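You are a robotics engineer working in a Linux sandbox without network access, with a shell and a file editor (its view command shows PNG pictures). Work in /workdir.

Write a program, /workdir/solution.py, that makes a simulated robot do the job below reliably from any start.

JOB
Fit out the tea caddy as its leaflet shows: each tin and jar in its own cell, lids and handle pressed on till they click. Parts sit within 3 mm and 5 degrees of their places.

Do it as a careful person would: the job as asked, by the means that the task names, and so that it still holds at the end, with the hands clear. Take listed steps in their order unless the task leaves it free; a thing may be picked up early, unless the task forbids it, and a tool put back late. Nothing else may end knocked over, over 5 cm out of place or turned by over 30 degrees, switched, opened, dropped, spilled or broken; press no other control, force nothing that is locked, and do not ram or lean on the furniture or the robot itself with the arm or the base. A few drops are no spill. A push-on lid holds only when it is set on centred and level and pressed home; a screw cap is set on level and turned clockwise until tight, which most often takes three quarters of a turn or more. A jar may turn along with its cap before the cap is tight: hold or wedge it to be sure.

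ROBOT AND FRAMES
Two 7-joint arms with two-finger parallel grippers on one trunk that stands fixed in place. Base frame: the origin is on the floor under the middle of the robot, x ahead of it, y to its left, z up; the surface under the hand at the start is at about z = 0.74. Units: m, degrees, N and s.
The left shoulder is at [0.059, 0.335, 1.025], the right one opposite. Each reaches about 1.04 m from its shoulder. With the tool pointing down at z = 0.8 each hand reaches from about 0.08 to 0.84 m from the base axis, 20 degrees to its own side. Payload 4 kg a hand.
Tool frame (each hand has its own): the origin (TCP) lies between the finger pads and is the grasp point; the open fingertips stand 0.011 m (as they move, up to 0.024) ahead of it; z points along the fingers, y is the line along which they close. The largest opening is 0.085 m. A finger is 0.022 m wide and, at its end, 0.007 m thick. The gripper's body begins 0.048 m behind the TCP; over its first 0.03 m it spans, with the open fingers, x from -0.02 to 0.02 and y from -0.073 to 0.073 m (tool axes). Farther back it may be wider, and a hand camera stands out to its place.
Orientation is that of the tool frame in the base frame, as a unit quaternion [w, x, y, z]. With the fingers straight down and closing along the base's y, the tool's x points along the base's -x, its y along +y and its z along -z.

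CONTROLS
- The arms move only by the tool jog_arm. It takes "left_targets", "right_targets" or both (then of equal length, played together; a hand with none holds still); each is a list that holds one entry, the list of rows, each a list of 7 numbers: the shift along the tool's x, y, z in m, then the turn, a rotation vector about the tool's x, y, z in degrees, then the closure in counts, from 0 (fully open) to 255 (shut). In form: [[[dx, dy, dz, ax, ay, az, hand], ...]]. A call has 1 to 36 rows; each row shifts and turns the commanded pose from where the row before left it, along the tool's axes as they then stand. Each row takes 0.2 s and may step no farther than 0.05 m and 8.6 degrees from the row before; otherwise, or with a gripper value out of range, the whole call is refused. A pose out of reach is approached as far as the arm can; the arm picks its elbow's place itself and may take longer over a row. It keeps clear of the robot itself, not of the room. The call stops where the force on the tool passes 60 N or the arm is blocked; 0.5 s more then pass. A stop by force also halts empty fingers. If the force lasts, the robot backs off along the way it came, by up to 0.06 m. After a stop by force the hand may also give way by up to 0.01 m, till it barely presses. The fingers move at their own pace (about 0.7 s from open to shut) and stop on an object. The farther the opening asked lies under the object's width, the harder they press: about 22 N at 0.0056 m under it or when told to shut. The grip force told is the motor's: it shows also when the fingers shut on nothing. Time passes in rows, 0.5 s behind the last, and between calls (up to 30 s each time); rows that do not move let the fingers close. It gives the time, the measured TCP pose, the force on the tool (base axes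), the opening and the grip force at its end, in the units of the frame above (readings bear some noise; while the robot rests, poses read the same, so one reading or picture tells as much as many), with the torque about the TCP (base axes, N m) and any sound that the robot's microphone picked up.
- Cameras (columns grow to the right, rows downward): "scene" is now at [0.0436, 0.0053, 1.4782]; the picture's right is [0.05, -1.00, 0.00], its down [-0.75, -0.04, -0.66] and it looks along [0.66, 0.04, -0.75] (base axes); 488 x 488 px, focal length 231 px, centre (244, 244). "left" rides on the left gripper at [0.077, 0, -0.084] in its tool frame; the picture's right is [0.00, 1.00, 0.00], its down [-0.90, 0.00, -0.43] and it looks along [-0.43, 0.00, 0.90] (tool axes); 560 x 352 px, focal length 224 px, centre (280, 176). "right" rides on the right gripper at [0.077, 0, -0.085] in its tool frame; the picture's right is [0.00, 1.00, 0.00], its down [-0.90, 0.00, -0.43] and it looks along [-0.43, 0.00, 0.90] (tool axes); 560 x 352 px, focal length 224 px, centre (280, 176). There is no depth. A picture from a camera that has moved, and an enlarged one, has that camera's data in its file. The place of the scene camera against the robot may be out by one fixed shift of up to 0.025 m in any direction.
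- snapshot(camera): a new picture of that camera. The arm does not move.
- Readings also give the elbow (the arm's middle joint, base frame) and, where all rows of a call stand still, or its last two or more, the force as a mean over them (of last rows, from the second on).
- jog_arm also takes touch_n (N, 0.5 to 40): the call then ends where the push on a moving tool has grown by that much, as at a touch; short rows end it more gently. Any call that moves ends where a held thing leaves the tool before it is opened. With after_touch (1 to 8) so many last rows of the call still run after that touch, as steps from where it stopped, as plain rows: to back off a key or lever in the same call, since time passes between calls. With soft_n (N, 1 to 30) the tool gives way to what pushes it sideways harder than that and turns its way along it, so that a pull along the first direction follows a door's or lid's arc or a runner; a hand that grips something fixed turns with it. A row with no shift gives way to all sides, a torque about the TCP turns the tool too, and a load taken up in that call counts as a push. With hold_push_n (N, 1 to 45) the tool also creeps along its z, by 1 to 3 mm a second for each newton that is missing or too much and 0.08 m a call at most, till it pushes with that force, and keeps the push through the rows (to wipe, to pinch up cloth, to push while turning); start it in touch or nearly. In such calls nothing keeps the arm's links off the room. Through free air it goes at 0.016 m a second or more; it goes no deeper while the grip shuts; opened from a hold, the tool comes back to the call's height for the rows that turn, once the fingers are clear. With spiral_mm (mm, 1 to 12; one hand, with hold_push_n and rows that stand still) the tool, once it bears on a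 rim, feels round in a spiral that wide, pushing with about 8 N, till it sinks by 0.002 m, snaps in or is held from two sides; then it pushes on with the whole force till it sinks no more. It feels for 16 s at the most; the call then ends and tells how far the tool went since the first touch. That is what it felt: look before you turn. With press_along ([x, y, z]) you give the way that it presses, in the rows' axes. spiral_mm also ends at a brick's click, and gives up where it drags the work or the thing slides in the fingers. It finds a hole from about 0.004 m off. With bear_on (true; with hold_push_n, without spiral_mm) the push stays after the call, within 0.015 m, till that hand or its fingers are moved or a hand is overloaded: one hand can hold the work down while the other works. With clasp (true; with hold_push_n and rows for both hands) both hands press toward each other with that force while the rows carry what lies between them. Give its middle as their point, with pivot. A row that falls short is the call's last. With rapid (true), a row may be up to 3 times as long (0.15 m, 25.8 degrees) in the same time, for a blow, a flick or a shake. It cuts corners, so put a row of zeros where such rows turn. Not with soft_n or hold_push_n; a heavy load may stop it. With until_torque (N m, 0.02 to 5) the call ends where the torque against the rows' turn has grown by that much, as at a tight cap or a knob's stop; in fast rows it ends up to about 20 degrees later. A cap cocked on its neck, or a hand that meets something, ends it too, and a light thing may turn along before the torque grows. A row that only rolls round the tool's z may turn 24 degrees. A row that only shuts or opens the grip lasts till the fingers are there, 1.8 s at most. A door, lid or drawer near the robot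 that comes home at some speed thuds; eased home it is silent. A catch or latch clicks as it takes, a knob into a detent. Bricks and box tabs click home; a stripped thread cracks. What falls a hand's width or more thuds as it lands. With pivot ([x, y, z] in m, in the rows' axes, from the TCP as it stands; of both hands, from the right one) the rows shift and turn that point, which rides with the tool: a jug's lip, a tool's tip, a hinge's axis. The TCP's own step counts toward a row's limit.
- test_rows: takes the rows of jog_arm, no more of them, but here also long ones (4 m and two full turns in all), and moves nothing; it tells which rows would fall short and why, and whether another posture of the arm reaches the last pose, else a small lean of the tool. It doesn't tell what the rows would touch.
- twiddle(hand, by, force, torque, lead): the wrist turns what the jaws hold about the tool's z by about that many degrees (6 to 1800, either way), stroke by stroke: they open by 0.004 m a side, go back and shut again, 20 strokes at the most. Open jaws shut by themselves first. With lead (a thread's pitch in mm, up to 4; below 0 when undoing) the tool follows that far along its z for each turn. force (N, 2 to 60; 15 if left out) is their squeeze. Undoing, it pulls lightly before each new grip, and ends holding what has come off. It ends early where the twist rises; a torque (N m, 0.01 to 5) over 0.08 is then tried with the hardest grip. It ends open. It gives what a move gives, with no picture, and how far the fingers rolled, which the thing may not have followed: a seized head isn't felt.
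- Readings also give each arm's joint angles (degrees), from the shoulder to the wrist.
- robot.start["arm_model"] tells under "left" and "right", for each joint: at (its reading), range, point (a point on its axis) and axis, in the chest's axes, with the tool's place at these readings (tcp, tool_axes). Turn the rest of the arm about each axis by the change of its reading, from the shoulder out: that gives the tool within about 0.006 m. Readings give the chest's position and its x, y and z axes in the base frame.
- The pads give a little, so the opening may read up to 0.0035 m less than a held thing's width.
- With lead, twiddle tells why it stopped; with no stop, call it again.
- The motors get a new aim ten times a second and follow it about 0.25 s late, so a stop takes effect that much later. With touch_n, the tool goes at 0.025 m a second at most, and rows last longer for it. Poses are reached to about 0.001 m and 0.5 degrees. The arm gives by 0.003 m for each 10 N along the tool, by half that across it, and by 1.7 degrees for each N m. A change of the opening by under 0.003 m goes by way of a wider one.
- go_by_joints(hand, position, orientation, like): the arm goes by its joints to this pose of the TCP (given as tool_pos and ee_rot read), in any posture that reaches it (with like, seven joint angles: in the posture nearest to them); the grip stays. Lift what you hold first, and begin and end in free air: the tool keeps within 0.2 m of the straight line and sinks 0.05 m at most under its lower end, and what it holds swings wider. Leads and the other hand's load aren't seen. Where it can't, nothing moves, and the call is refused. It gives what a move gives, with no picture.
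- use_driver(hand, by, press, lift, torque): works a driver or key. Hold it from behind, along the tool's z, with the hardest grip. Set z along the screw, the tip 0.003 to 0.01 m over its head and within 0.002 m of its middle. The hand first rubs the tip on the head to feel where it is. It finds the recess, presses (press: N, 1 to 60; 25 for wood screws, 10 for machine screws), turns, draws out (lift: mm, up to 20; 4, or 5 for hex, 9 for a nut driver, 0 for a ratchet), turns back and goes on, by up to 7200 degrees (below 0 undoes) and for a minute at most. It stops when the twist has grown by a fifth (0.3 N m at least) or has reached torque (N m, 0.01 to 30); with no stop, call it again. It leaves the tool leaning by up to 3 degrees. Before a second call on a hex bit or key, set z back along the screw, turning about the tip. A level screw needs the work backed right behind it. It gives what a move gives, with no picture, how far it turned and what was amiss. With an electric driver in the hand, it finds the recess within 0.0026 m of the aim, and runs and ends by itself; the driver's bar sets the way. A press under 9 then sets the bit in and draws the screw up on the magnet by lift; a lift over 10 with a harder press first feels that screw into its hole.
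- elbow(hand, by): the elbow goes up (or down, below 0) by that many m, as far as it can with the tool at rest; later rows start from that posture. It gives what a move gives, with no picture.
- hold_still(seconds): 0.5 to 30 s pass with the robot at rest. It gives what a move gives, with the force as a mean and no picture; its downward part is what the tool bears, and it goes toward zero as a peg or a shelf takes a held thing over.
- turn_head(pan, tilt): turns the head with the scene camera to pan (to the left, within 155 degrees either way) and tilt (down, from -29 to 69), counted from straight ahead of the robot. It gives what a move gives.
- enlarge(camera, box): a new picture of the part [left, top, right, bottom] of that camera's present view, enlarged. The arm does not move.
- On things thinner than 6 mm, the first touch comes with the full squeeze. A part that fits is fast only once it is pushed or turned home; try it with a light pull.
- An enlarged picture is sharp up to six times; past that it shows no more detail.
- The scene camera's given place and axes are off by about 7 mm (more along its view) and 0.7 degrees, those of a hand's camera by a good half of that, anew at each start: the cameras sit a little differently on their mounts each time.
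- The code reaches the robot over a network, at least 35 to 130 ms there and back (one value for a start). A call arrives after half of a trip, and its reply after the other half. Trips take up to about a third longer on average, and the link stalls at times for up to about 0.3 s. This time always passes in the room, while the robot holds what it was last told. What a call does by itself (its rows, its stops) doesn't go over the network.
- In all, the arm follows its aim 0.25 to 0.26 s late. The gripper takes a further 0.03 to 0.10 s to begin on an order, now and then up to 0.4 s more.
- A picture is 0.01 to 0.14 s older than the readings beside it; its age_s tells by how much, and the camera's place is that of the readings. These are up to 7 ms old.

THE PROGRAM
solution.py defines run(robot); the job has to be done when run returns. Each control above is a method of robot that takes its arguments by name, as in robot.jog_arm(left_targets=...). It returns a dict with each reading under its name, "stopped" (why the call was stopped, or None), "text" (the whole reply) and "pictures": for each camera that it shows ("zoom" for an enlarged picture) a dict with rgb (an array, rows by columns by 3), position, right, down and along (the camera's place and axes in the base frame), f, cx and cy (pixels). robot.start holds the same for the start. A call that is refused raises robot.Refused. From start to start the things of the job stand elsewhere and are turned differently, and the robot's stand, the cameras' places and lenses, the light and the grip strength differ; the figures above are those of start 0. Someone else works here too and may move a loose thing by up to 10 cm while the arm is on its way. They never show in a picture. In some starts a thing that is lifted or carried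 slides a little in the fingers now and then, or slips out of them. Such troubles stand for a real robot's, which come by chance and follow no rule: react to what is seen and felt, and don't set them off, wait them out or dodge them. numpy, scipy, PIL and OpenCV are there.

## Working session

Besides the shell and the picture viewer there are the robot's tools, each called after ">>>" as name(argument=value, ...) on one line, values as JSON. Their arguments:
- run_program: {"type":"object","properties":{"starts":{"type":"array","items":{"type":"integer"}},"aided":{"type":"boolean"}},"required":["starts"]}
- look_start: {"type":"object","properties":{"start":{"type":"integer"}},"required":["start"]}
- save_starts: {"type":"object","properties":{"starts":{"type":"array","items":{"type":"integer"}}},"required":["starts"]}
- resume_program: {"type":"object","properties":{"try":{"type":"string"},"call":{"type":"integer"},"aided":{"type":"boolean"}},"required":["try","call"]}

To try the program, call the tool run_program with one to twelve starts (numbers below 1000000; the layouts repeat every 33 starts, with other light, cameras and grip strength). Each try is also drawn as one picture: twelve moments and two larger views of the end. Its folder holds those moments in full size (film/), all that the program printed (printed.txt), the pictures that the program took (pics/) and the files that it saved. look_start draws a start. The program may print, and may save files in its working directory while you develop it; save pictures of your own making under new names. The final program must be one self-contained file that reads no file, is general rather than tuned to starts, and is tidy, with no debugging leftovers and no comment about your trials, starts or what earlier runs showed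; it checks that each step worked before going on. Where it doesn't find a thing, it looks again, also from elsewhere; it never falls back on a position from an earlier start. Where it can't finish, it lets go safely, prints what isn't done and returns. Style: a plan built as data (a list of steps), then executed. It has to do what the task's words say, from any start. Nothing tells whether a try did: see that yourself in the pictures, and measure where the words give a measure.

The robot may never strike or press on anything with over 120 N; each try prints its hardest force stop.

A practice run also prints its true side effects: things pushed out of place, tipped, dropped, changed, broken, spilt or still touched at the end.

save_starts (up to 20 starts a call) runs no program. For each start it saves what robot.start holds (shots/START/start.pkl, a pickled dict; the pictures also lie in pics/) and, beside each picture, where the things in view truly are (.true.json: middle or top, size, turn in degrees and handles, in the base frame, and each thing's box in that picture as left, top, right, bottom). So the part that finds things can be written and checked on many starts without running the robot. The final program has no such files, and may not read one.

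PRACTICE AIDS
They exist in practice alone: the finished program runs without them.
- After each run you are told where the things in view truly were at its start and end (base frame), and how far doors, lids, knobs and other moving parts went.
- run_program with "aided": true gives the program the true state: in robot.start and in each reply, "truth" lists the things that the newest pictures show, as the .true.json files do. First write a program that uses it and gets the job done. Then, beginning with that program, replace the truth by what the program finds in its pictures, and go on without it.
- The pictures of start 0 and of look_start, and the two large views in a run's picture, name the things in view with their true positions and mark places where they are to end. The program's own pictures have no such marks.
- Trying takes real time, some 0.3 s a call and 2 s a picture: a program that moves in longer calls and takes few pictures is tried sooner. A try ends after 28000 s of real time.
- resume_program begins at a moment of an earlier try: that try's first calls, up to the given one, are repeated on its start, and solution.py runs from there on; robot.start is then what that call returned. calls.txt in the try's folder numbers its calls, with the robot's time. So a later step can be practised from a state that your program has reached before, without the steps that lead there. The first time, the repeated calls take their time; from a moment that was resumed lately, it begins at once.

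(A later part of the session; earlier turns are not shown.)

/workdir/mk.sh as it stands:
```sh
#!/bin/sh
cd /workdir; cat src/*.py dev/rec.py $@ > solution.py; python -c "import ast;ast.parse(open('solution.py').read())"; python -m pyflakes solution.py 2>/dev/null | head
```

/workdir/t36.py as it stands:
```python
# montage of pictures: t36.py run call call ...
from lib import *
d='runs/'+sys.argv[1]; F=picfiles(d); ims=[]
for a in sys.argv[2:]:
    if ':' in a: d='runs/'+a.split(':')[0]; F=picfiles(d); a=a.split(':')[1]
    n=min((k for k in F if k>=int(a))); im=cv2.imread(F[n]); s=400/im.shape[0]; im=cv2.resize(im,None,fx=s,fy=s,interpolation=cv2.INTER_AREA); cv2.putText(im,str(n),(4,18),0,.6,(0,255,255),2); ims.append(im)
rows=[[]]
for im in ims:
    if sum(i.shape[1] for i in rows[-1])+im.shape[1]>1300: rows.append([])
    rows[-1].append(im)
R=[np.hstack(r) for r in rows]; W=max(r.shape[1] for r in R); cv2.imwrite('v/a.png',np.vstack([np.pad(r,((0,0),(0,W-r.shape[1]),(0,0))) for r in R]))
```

```bash
cd /workdir; for f in runs/0{16,17,18,19,20,21,22,23,24,25,26,27}_*/log.txt; do if ! grep -q "DROP" $f; then n=$(grep -c "== STEP" $f); s=$(grep "TROUBLE.*slipped" $f | sed -e 's/.*TROUBLE the //' -e 's/ slipped.*//' | tr '\n' ','); [ $n -gt 10 ] && echo -n "$f $n $s | "; fi; done 2>/dev/null | sed -e 's/runs.//g' -e 's/.log.txt//g'; echo; for f in runs/022_*/log.txt runs/027_*/log.txt; do grep -B4 -A40 "TROUBLE.*slipped" $f | grep "jog\|TROUBLE\|  D \|EXAMINED" | awk '/TROUBLE/{print prev2; print prev; print} /  D .*\[\(/{print} {prev2=prev; prev=$0}' | cut -c1-170; done
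```

```text
016_start1 28  | 016_start2 27  | 016_start3 24  | 016_start5 15 short divider, | 017_start0 19  | 017_start10 17  | 017_start3 22  | 017_start5 18  | 017_start6 18  | 017_start8 23 long divider,sugar, | 019_start45 21  | 019_start46 23 sugar, | 019_start47 22  | 019_start48 26  | 019_start49 24  | 019_start50 17 long divider,green tea,lemon tea,lemon tea, | 019_start51 12  | 019_start52 16 short divider,lemon tea, | 019_start53 17  | 019_start54 18 lemon tea, | 019_start55 21  | 019_start56 21 short divider,sugar, | 020_start49 17  | 020_start57 19  | 020_start59 19  | 020_start60 21 mint tea,honey,handle, | 020_start61 19 short divider, | 020_start62 19  | 020_start63 12  | 021_start50 18 short divider, | 021_start51 18  | 021_start52 18  | 021_start58 19  | 021_start63 19 coffee, | 021_start64 25  | 021_start65 18  | 021_start66 19  | 021_start67 21  | 021_start68 21 long divider,green tea, | 022_start64 17  | 022_start69 21  | 022_start70 17  | 022_start71 19  | 022_start72 18 cocoa, | 022_start73 21  | 022_start74 21  | 022_start75 20  | 022_start76 19  | 022_start77 20  | 027_start103 17  | 027_start108 18 short divider, | 027_start109 17  | 027_start110 22 short divider,handle, | 027_start111 19  | 027_start112 17  | 027_start113 19  | 027_start114 19 cocoa, | 027_start115 20  | 027_start116 18  | 
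517 686.0 jog r 2  [0.5262, -0.1487, 0.9231] F [0.2, 0.4, 0.3] w 0.0362  
519 687.0 jog r 16  [0.5259, -0.1464, 0.9226] F [-0.3, 1.0, -0.4] w 0.0 ): the held thing left the tool; the comma 
!! TROUBLE the cocoa slipped out of the hand
   D detect_fallen [('cocoa', [717.0, -231.0, 769.0], 90, 'err [ 1.4  0.  -1.2] yaw 0.0 lean 89.7/90')] lost [] cpu 10
122 167.8 jog l 1  [0.6575, 0.4701, 0.7919] F [-0.2, -0.4, 0.7] w 0.0045  
123 169.1 jog l 4  [0.6574, 0.4704, 0.8219] F [0.6, 0.0, -0.5] w 0.0003  
!! TROUBLE the short divider slipped out of the hand
   D detect [('short divider', [657.0, 470.0, 766.0], 0, '')] lost [] cpu 0
53 104.7 jog l 1  [0.6088, 0.3007, 0.7922] F [-0.1, -1.8, -0.6] w 0.0048  
54 106.1 jog l 4  [0.6085, 0.3019, 0.8232] F [-0.1, 0.4, -0.4] w 0.0001  
!! TROUBLE the short divider slipped out of the hand
   D detect [('short divider', [606.0, 300.0, 766.0], 0, '')] lost [] cpu 0
753 921.7 jog l 1  [0.7418, 0.36, 0.8932] F [0.6, -0.3, 0.2] w 0.0196  
754 923.2 jog l 4  [0.7414, 0.3628, 0.9209] F [-0.4, 0.8, -0.6] w 0.0002  
!! TROUBLE the handle slipped out of the hand
   D detect [('handle', [740.0, 358.0, 817.0], 0, '')] lost [] cpu 0
556 700.1 jog l 1  [0.6627, -0.1038, 0.8277] F [-0.7, 0.8, -0.6] w 0.0419  
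557 702.4 jog l 4  [0.664, -0.1046, 0.8573] F [-0.3, -0.2, 0.9] w 0.0001 : the held thing left the tool; the comman 
!! TROUBLE the cocoa slipped out of the hand
   D detect [('cocoa', [666.0, -106.0, 781.0], 0, '')] lost [] cpu 5
```

```bash
cd /workdir; awk '/DROP lemon/{p=1} p' runs/028_start118/log.txt | grep -v "jog\|   M " | cut -c1-170 | awk '/GIVE UP/{exit} {print}' | grep -v "enlarge\|snapshot" | head -70; cat src/30_vision.py | sed -n 1,342p
```

```text
   DROP lemon tea foot [ 845.1 -298.7  843.1]
!! TROUBLE the lemon tea slipped out of the hand
PRINT lemon tea: the lemon tea slipped out of the hand
== RECOVER call 384
   D detect [] lost ['lemon tea'] cpu 3
   D detect [] lost ['lemon tea'] cpu 2
   EXAMINE lemon tea [779.5 -49.3 819.3] 90 err [-56.5 105.7  52.3] yaw 0.0 lean 90.0/89
   EXAMINED None cpu 78
   EXAMINE lemon tea [ 771.1 -190.3  791.8] 0 err [-64.9 -35.3  24.8] yaw 0.0 lean 0.4/89
   EXAMINED None cpu 82
   D detect_fallen [] lost ['lemon tea'] cpu 12
   D detect_fallen [] lost ['lemon tea'] cpu 12
   EXAMINE lemon tea [760.6 -28.8 816.8] 90 err [-75.4 126.2  49.8] yaw 0.0 lean 90.0/89
   EXAMINED None cpu 103
   EXAMINE lemon tea [702.3 -54.7 764.3] 90 err [-133.7  100.3   -2.7] yaw 0.0 lean 90.0/89
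   EXAMINED None cpu 108
   EXAMINE lemon tea [ 657.8 -243.   769.3] 90 err [-178.2  -88.     2.3] yaw 0.0 lean 90.0/89
   EXAMINED None cpu 115
   D detect_fallen [] lost ['lemon tea'] cpu 20
   D detect [] lost ['lemon tea'] cpu 2
   EXAMINE lemon tea [ 808.2 -456.4  781.5] 0 err [ -27.8 -301.4   14.5] yaw 0.0 lean 0.0/89
   EXAMINED None cpu 131
   D detect_fallen [] lost ['lemon tea'] cpu 14
   D detect [] lost ['lemon tea'] cpu 3
   D detect_fallen [] lost ['lemon tea'] cpu 10
   D detect [] lost ['lemon tea'] cpu 3
   EXAMINE lemon tea [ 537.1 -460.9  781.5] 0 err [-298.9 -305.9   14.5] yaw 0.0 lean 0.0/89
   EXAMINED None cpu 161
   D detect_fallen [] lost ['lemon tea'] cpu 14
   D detect [] lost ['lemon tea'] cpu 3
   D detect_fallen [] lost ['lemon tea'] cpu 9
== STEP 7 lemon tea call 524 t 743.4 cpu 174
!! TROUBLE no lemon tea is in sight
PRINT lemon tea: no lemon tea is in sight
== RECOVER call 524
   D detect [] lost ['lemon tea'] cpu 3
   D detect [] lost ['lemon tea'] cpu 2
   EXAMINE lemon tea [779.5 -49.2 819.3] 90 err [-56.5 105.8  52.3] yaw 0.0 lean 90.0/89
   EXAMINED None cpu 192
   EXAMINE lemon tea [ 771.1 -190.3  791.8] 0 err [-64.9 -35.3  24.8] yaw 0.0 lean 0.4/89
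   EXAMINED None cpu 196
   D detect_fallen [] lost ['lemon tea'] cpu 13
   D detect_fallen [] lost ['lemon tea'] cpu 13
   EXAMINE lemon tea [761.6 -30.2 816.8] 90 err [-74.4 124.8  49.8] yaw 0.0 lean 90.0/89
   EXAMINED None cpu 218
   EXAMINE lemon tea [718.6 -56.4 781.5] 0 err [-117.4   98.6   14.5] yaw 0.0 lean 0.0/89
   EXAMINED None cpu 225
   EXAMINE lemon tea [ 658.8 -241.6  769.3] 90 err [-177.2  -86.6    2.3] yaw 0.0 lean 90.0/89
   EXAMINED None cpu 230
   D detect_fallen [] lost ['lemon tea'] cpu 21
   D detect [] lost ['lemon tea'] cpu 3
   EXAMINE lemon tea [ 807.5 -459.   781.5] 0 err [ -28.5 -304.    14.5] yaw 0.0 lean 0.0/89
   EXAMINED None cpu 249
   D detect_fallen [] lost ['lemon tea'] cpu 16
   D detect [] lost ['lemon tea'] cpu 3
   EXAMINE lemon tea [ 637.  -244.8  769.3] 90 err [-199.   -89.8    2.3] yaw 0.0 lean 90.0/89
   EXAMINED None cpu 263
   D detect_fallen [] lost ['lemon tea'] cpu 12
   D detect [] lost ['lemon tea'] cpu 2
   EXAMINE lemon tea [ 539.1 -461.   781.5] 0 err [-296.9 -306.    14.5] yaw 0.0 lean 0.0/89
   EXAMINED None cpu 277
   D detect_fallen [] lost ['lemon tea'] cpu 12
   D detect [] lost ['lemon tea'] cpu 3
   EXAMINE lemon tea [782.  -97.6 794.3] 90 err [-54.   57.4  27.3] yaw 0.0 lean 90.0/89
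   EXAMINED None cpu 292
   D detect_fallen [] lost ['lemon tea'] cpu 12
== STEP 7 lemon tea call 691 t 1052.5 cpu 292
!! TROUBLE no lemon tea is in sight
PRINT lemon tea: no lemon tea is in sight
== RECOVER call 691

# ---------------------------------------------------------------- seeing
# Things are found by sweeping their outline over a picture and measured by fitting their edges to it.

DIRECTIONS = 8          # edge directions told apart in a sweep
WEAK_EDGE = 0.035       # relative change of colour per pixel that just counts as an edge
FINE = (0.003, 0.002, 0.001, 0.0007)                # how far edges are looked for, round by round
COARSE = (0.006, 0.004) + FINE
STANDING = (0.01, 0.01, 1e-5, 1e-3, 1e-3, 3)        # doubts about a thing that stands on a known level
UNSURE = (0.01, 0.01, 0.005, 1, 1, 3)
KNOWN, FREE = (1e-5,) * 6, (0.01, 0.01, 0.01, 10, 10, 10)


def shot_frame(shot):
    axes = np.stack([shot["right"], shot["down"], shot["along"]], 1)
    return pose(shot["position"], Rotation.from_matrix(axes).as_matrix())


class Camera:
    """A camera on its carrier. Its true frame is the given one @ correction; `doubt` bounds that."""

    def __init__(self, name, shot, carrier, doubt):
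        self.name, self.doubt, self.correction, self.white = name, doubt, pose(), np.full(3, 160.0)
        self.mount, self.focal = inv(carrier) @ shot_frame(shot), shot["f"]
        self.size = np.array(np.shape(shot["rgb"])[1::-1])

    def box_round(self, points, margin):
        """The part of the view that holds the points, given in the carrier's frame; None for all of it."""
        local = apply(inv(self.mount @ self.correction), points).reshape(-1, 3)
        scale = self.focal / np.maximum(local[:, 2:], 0.02)
        low, high = (np.clip(pick((local[:, :2] + side * margin) * scale, 0) + self.size / 2, 0, self.size)
                     for pick, side in ((np.min, -1), (np.max, 1)))
        half = self.size / 2 * max(*(high - low) / self.size, 1 / 6)
        centre = np.clip((low + high) / 2, half, self.size - half)
        return np.rint([*centre - half, *centre + half]).astype(int).tolist() if half[0] < 0.45 * self.size[0] else None


class Picture:
    def __init__(self, shot, camera, arms):
        self.rgb = np.asarray(shot["rgb"], np.float32)
        self.given, self.camera = shot_frame(shot), camera
        self.arms = arms.only(arms.distances([shot["position"]])[:, 0] > 0.015)
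        self.focal, self.centre = shot["f"], np.array([shot["cx"], shot["cy"]]) - 0.5
        self.size = np.array(self.rgb.shape[1::-1])
        self.smooth = cv2.GaussianBlur(self.rgb, (0, 0), 0.7)
        self.maps, self.heed = {}, 1.0

    @property
    def frame(self):
        return self.given @ self.camera.correction

    @property
    def eye(self):
        return self.frame[:3, 3]

    def project(self, points):
        local = apply(inv(self.frame), points)
        return local[..., :2] / np.maximum(local[..., 2:], 1e-3) * self.focal + self.centre

    def pixels_per_m(self, points):
        return self.focal / np.maximum(apply(inv(self.frame), points)[..., 2], 0.02)

    def inside(self, pixels, border=3):
        return np.all((pixels >= border) & (pixels < self.size - 1 - border), -1)

    def shows(self, points, others=Solids(), own=Solids()):
        """Which of the points, which lie on `own`, are in sight and clear of the outline of all else."""
        seen = self.inside(self.project(points))
        for solids, grow in ((own, -0.0002), (self.arms + others, 0.0015)):
            seen[seen] = ~solids.hide(self.eye, points[seen], grow)
        return seen

    def colours(self, pixels):
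        at = np.float32(pixels).reshape(len(pixels), -1, 2)
        found = cv2.remap(self.smooth, at, None, cv2.INTER_LINEAR, borderMode=cv2.BORDER_REPLICATE)
        return found.reshape(*pixels.shape[:-1], 3)

    def since(self, before):
        """A copy in which a sweep heeds only what has changed since that picture from the same place."""
        earlier = before.colours((np.indices(self.size).T - self.centre) * before.focal / self.focal + before.centre)
        nearest = np.clip(self.smooth, cv2.erode(earlier, None), cv2.dilate(earlier, None))
        change = norm(self.smooth - nearest, axis=2) / (earlier.mean(2) + 30)
        news = copy.copy(self)
        news.maps, news.heed = {}, np.clip(cv2.dilate(change, np.ones((5, 5))) / 0.06 - 1, 0, 1)
        return news

    def edge_maps(self, slack):
        """For each direction, from 0 to 255, how clear an edge lies within `slack` pixels."""
        if slack not in self.maps:
            level = cv2.GaussianBlur(self.rgb.mean(2), (0, 0), 2) + 30
            across, down = (cv2.Sobel(self.smooth, cv2.CV_32F, *order, scale=0.25) for order in ((1, 0), (0, 1)))
            xx, yy, xy = ((a * b).mean(2) for a, b in ((across, across), (down, down), (across, down)))
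            clear = self.heed * np.clip(np.sqrt(xx + yy) / level / WEAK_EDGE - 0.5, 0, 2) / 2
            normal = np.arctan2(2 * xy, xx - yy) / 2
            disc = cv2.getStructuringElement(cv2.MORPH_ELLIPSE, (2 * slack + 1,) * 2)
            maps = (np.uint8(255 * clear * np.cos(normal - k * np.pi / DIRECTIONS) ** 12) for k in range(DIRECTIONS))
            self.maps[slack] = np.stack([cv2.GaussianBlur(cv2.dilate(m, disc), (0, 0), 0.3 + slack / 2) for m in maps])
        return self.maps[slack]

    def nearest_edges(self, pixels, normals, reach):
        """How far along its normal each pixel lies from the likeliest edge within reach, or nan."""
        steps = np.arange(-np.ceil(reach) - 2, np.ceil(reach) + 2.1, 0.5)
        line = pixels[:, None] + steps[:, None] * normals[:, None]
        beside = normals[:, None, ::-1] * [1.2, -1.2]
        profile = sum(self.colours(line + k * beside) for k in (-1, 0, 1)) / 3
        change = norm(profile[:, 4:] - profile[:, :-4], axis=2) / np.sqrt(3)
        clear = (change / ((profile[:, 4:] + profile[:, :-4]).mean(2) / 2 + 30))[:, 1:-1]
        before, here, after, steps = change[:, :-2], change[:, 1:-1], change[:, 2:], steps[3:-3]
        peaks = (here >= before) & (here > after) & (clear > WEAK_EDGE)
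        worth = peaks * np.sqrt(np.minimum(clear, 0.3)) * np.exp(-1.5 * (steps / reach) ** 2)
        best = np.arange(len(pixels)), worth.argmax(1)
        fraction = (after - before)[best] / np.maximum(2 * here - before - after, 1e-6)[best] / 4
        return np.where(worth[best] > 0, steps[best[1]] + fraction, np.nan)


def matched_edges(thing, picture, reach, others):
    """The thing's edge points in sight, their normals in the picture and the pixels they are seen at."""
    frame = thing.frame
    points, tangents = thing.kind.edges(apply(inv(frame), picture.eye))
    seen = picture.shows(apply(frame, points), others, thing.solids)
    points, tangents = points[seen], tangents[seen]
    if not len(points):
        return points, np.zeros((0, 2)), np.zeros((0, 2)), np.zeros(0)
    pixels = picture.project(apply(frame, points))
    normals = unit(picture.project(apply(frame, points + 1e-4 * tangents)) - pixels)[:, ::-1] * [1, -1]
    scale = np.median(picture.pixels_per_m(apply(frame, points)))
    offsets = picture.nearest_edges(pixels, normals, max(1.5, reach * scale))
    return points, normals, pixels + offsets[:, None] * normals, offsets


def edge_hits(thing, pictures, others):
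    """For each of the thing's edge points in sight, whether it lies on an edge in the pictures."""
    hits = []
    for picture in pictures:
        offsets = matched_edges(thing, picture, 0.001, others)[3]
        hits.extend(np.abs(offsets) < 0.7 + 0.0003 * picture.pixels_per_m(thing.middle))
    return hits


def support(thing, pictures, others=Solids()):
    hits = edge_hits(thing, pictures, others)
    return sum(hits) / max(len(hits), 40)


def evidence(thing, pictures, others):
    """Hits less misses. Of two poses that both fit, this favours the one that explains more."""
    return sum(1 if hit else -1 for hit in edge_hits(thing, pictures, others))


def fit(things, pictures, doubt, reaches=FINE, others=Solids(), axes=np.eye(3), cameras=(), guides=None):
    """Moves the things, and corrects the cameras, till the edges match.

    `doubt` tells how far a thing may be off along (m) and about (degrees) the given axes.
    `guides` tells for the first round where each picture, taken by itself, shows the thing.
    """
    owners = list(things) + list(cameras)
    doubts = np.array([doubt] * len(things) + [camera.doubt for camera in cameras], float)
    doubts[:, 3:] = np.radians(doubts[:, 3:])
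    stiffness, total = 1 / doubts.ravel() ** 2, np.zeros(doubts.size)
    for reach in reaches:
        pairings = []
        for (index, thing), picture in itertools.product(enumerate(things), pictures):
            rest = others + join(other.solids for other in things if other is not thing)
            if not guides or picture in guides:
                subject = (guides[picture], picture, 0.001) if guides else (thing, picture, reach)
                points, normals, pixels, offsets = matched_edges(*subject, rest)
                found = np.isfinite(offsets)
                pairings.append((index, picture, points[found], normals[found], pixels[found]))
        guides = None
        for _ in range(4):
            matrix, vector = np.diag(stiffness), -stiffness * total
            for index, picture, points, normals, pixels in pairings:
                thing, view = things[index], picture.frame
                points = apply(thing.frame, points)
                local = apply(inv(view), points)
                scale = picture.focal / local[:, 2]
                miss = ((pixels - picture.project(points)) * normals).sum(1)
                slope = np.column_stack([normals, -(normals * local[:, :2]).sum(1) / local[:, 2]]) * scale[:, None]
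                push = slope @ view[:3, :3].T
                rows = np.zeros((len(points), len(owners), 6))
                rows[:, index] = np.hstack([push @ axes, np.cross(points - thing.middle, push) @ axes])
                for number, camera in enumerate(cameras, len(things)):
                    if camera is picture.camera:
                        rows[:, number] = -np.hstack([slope, np.cross(local, slope)])
                rows = rows.reshape(len(points), doubts.size)
                noise = 0.6 + 0.0002 * scale
                weight = 1 / noise ** 2 / (1 + (miss / np.maximum(0.4, reach * scale / 3)) ** 2) ** 2
                matrix += rows.T @ (rows * weight[:, None])
                vector += rows.T @ (weight * miss)
            change = np.linalg.solve(matrix, vector)
            total += change
            for owner, step in zip(owners, change.reshape(-1, 6)):
                if isinstance(owner, Camera):
                    owner.correction = owner.correction @ pose(step[:3], turn(*np.degrees(step[3:])))
                else:
                    about = pose(owner.middle, axes)
                    owner.frame = about @ pose(step[:3], turn(*np.degrees(step[3:]))) @ inv(about) @ owner.frame


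def sweep(sights, shifts, spacing):
    """How well edges, given as (picture, points, directions), match at each of the shifts, from 0 to 1."""
    total, count = np.zeros((2, len(shifts)))
    for picture, points, tangents in sights:
        back = inv(picture.frame)
        inside = picture.inside(picture.project(points.mean(0) + shifts), -60)
        if not inside.any():
            continue
        scale = np.median(picture.pixels_per_m(points.mean(0) + shifts[inside]))
        maps = picture.edge_maps(int(np.clip(round(0.4 * spacing * scale), 0, 8)))
        moves = np.float32(shifts[inside] @ back[:3, :3].T).T[:, None]
        place, along = (np.float32(local).T[:, :, None] for local in (apply(back, points), tangents @ back[:3, :3].T))
        depth = np.maximum(moves[2] + place[2], 1e-3)
        x, y = (moves[0] + place[0]) / depth, (moves[1] + place[1]) / depth
        normal = np.arctan2(along[0] - x * along[2], y * along[2] - along[1])
        column, row = (np.rint(v * picture.focal + c).astype(int) for v, c in zip((x, y), picture.centre.tolist()))
        seen = (column >= 0) & (column < picture.size[0]) & (row >= 0) & (row < picture.size[1])
        direction = np.rint(normal * (DIRECTIONS / np.pi)).astype(int) % DIRECTIONS
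        total[inside] += (maps[direction, row * seen, column * seen] * seen).sum(0) / 255
        count[inside] += seen.sum(0)
    return total / np.maximum(count, 0.8 * max((len(points) for _, points, _ in sights), default=1))


def sights_of(thing, pictures, others=None):
    """The thing's edges in each picture. Without `others`, only the thing itself hides any."""
    sights = []
    for picture in pictures:
        eye = apply(inv(thing.frame), picture.eye)
        points, tangents = thing.kind.edges(eye)
        seen = np.flatnonzero(~thing.kind.solids.hide(eye, points, -0.0002))
        if others is not None:
            seen = seen[picture.shows(apply(thing.frame, points[seen]), others)]
        seen = seen[::len(seen) // 120 + 1]
        if len(seen) > 5:
            sights.append((picture, apply(thing.frame, points[seen]), tangents[seen] @ thing.frame[:3, :3].T))
    return sights


def exposure(thing, pictures, others):
    """How much of the thing the best picture shows, as a share of its broadside. Seen edge-on, it fits any line."""
    areas = [cv2.contourArea(cv2.convexHull(np.float32(picture.project(points))))
             / picture.pixels_per_m(thing.middle) ** 2 for picture, points, _ in sights_of(thing, pictures, others)]
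    return max(areas, default=0) / (thing.kind.height * np.ptp(thing.kind.solids.wire[:, 0]))


def grid(low, high, spacing):
    steps = [np.arange(a, b + 1e-9, spacing) for a, b in zip(low, high)]
    return np.stack(np.meshgrid(*steps, indexing="ij"), -1).reshape(-1, len(steps))


def matches(kind, pictures, low, high, floor, yaws, spacing, stance=pose()):
    """The frames, between two corners and in that stance on the floor, where the kind's edges match; the best first."""
    block = grid((-15.5, -15.5, 0), (15.5, 15.5, 0), 1) * spacing
    first, last = np.add(low[:2], 15 * spacing), np.add(high[:2], 16 * spacing)
    places, scores = [], []
    for centre in grid((*first, floor), (*last, floor), 32 * spacing):
        near = [picture for picture in pictures if picture.inside(picture.project(centre + block[::11])).any()]
        places.append(centre + block)
        things = (Thing("", kind, upright(centre, yaw) @ stance) for yaw in yaws)
        scores.append([sweep(sights_of(thing, near), block, spacing) for thing in things])
    places, scores = np.vstack(places), np.hstack(scores)
    yaw_at, score = np.asarray(yaws)[scores.argmax(0)], scores.max(0)
    places, yaw_at, score = (values[score > 0.25] for values in (places, yaw_at, score))
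    while score.any():
        best = score.argmax()
        yield upright(places[best], yaw_at[best]) @ stance
        score[norm(places - places[best], axis=1) < 0.015] = 0


def nudge(thing, pictures, moves, spacing, others=Solids()):
    """Gives the thing that one of the moves, each a shift after a turn about its middle, that matches best."""
    shifts, turns = moves
    start, middle, best = thing.frame, thing.middle, -1.0
    sights = sights_of(thing, pictures, others)
    for rotation in turns:
        turned = [(picture, (points - middle) @ rotation.T + middle, tangents @ rotation.T)
                  for picture, points, tangents in sights]
        score = sweep(turned, shifts, spacing) - 0.5 * norm(shifts, axis=1) - 0.001 * norm(turn_vector(rotation))
        if score.max() > best:
            best = score.max()
            thing.frame = pose(middle + shifts[score.argmax()], rotation) @ pose(-middle) @ start


def rock(thing, pictures, height, others):
    """Swings the thing about the line along it at that height, to where it matches best."""
    def swung(angle):
        return replace(thing, frame=thing.frame @ pose(UP * height, turn(x=angle)) @ pose(-UP * height))

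    def worth(angle):
        sights = sights_of(swung(angle), pictures, others)
        return sweep(sights, slides(0.002, 0.002)[0], 0.002).max() - 0.003 * abs(angle)

    thing.frame = swung(max(range(-18, 19), key=worth)).frame


def slides(reach, spacing, yaws=(0,)):
    """Moves on the level, for a nudge."""
    return grid((-reach, -reach, 0), (reach, reach, 0), spacing), [turn(z=yaw) for yaw in yaws]


def fit_freely(thing, pictures, others):
    """Fits a thing that may lie on or lean against something, from coarse to fine."""
    for spacing, angle in ((0.005, 9), (0.005, 9), (0.003, 5), (0.002, 3)):
        turns = [turn(*vector) for vector in grid((-angle,) * 3, (angle,) * 3, angle)]
        nudge(thing, pictures, (grid((-3,) * 3, (3,) * 3, 1) * spacing, turns), spacing, others)
    fit([thing], pictures, FREE, COARSE, others)


def calibrate(camera, thing, pictures, doubt):
    """Corrects the camera so that all its pictures agree on the thing. Gives their support."""
    guides = {}
    for picture in pictures:
        ray, supports = unit(thing.middle - picture.eye) * camera.doubt[2], {}
        for depth in (0, -0.7, 0.7, -1.4, 1.4):
            guess = replace(thing, frame=shifted(thing.frame, ray * depth))
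            nudge(guess, [picture], slides(0.045, 0.005, range(-6, 7, 2)), 0.005)
            fit([guess], [picture], UNSURE, COARSE)
            supports[guess] = support(guess, [picture])
            if not 0 < supports[guess] < 0.9:
                break
        if max(supports.values()) > max(0.7, support(thing, [picture]) - 0.1):
            guides[picture] = max(supports, key=supports.get)
    fit([thing], pictures, doubt, (0.1,) + FINE, cameras=[camera], guides=guides)
    return support(thing, pictures)


def side_colours(thing, pictures, others):
    """The colours, as shares of white, on those sides of the thing that face the cameras."""
    found = [np.zeros((0, 3))]
    for picture in pictures:
        points = apply(thing.frame, thing.kind.skin(apply(inv(thing.frame), picture.eye)))
        points = points[picture.shows(points, others, thing.solids)]
        if len(points):
            found.append(picture.colours(picture.project(points)) / picture.camera.white)
    return np.vstack(found)


def colour_miss(seen, colour):
    """How far the bulk of the colours seen is from that one. Brightness counts less than hue."""
    if len(seen) < 8:
        return 0.1
    brighter = np.log((norm(seen, axis=1) + 0.02) / (norm(colour) + 0.02))
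    return np.percentile(np.hypot(norm(unit(seen + 0.02) - unit(np.add(colour, 0.02)), axis=1), 0.12 * brighter), 35)
```

```bash
cd /workdir; python t36.py 028_start118 386 387 388 389 390 391 392 396 399 402
```

```text
(no output)
```

View /workdir/v/a.png

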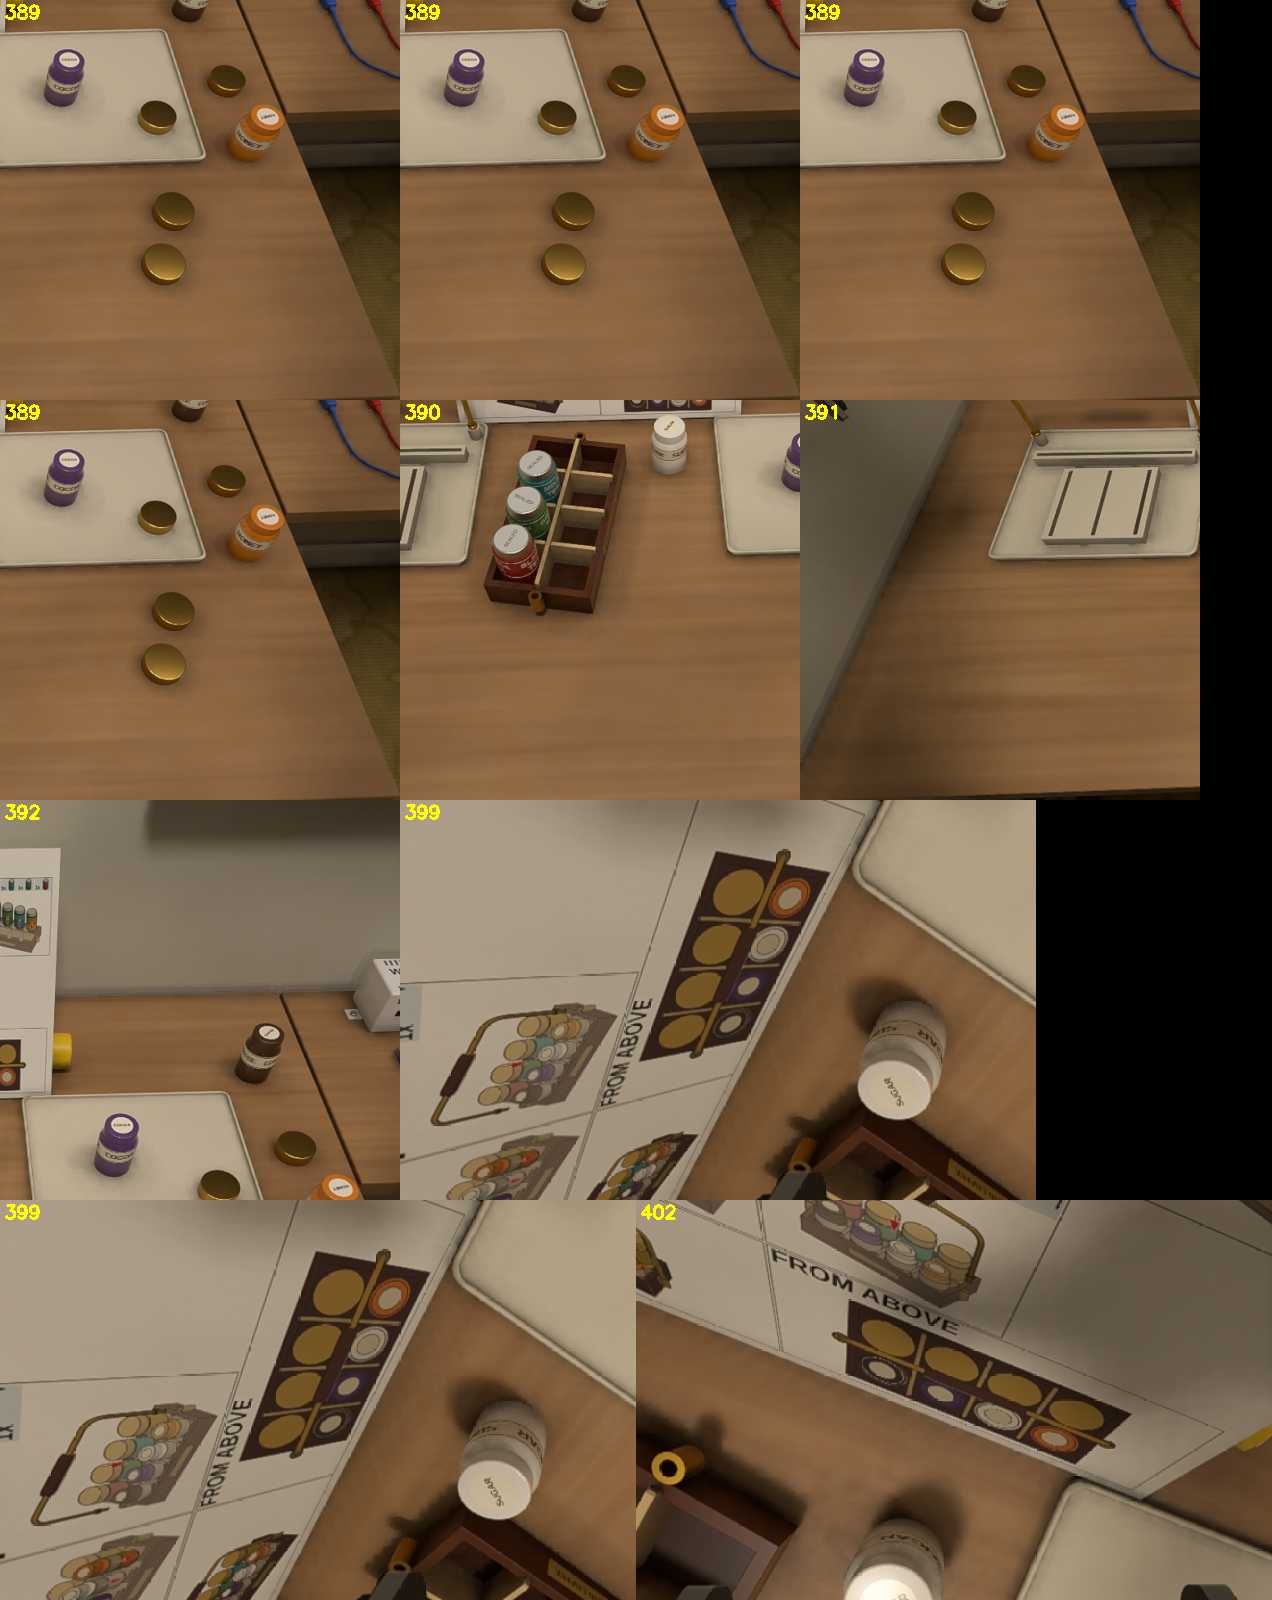

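```bash
cd /workdir; (python t30.py 100 6 0.1 0 & python t30.py 106 6 0.1 0; wait) 2>&1 | tail -20; awk 'length>120' src/*.py; ./mk.sh
```

```text
106 12
100 12
107 12
101 12
108 9
102 12
109 12
103 12
110 12
104 12
111 12
105 11
```

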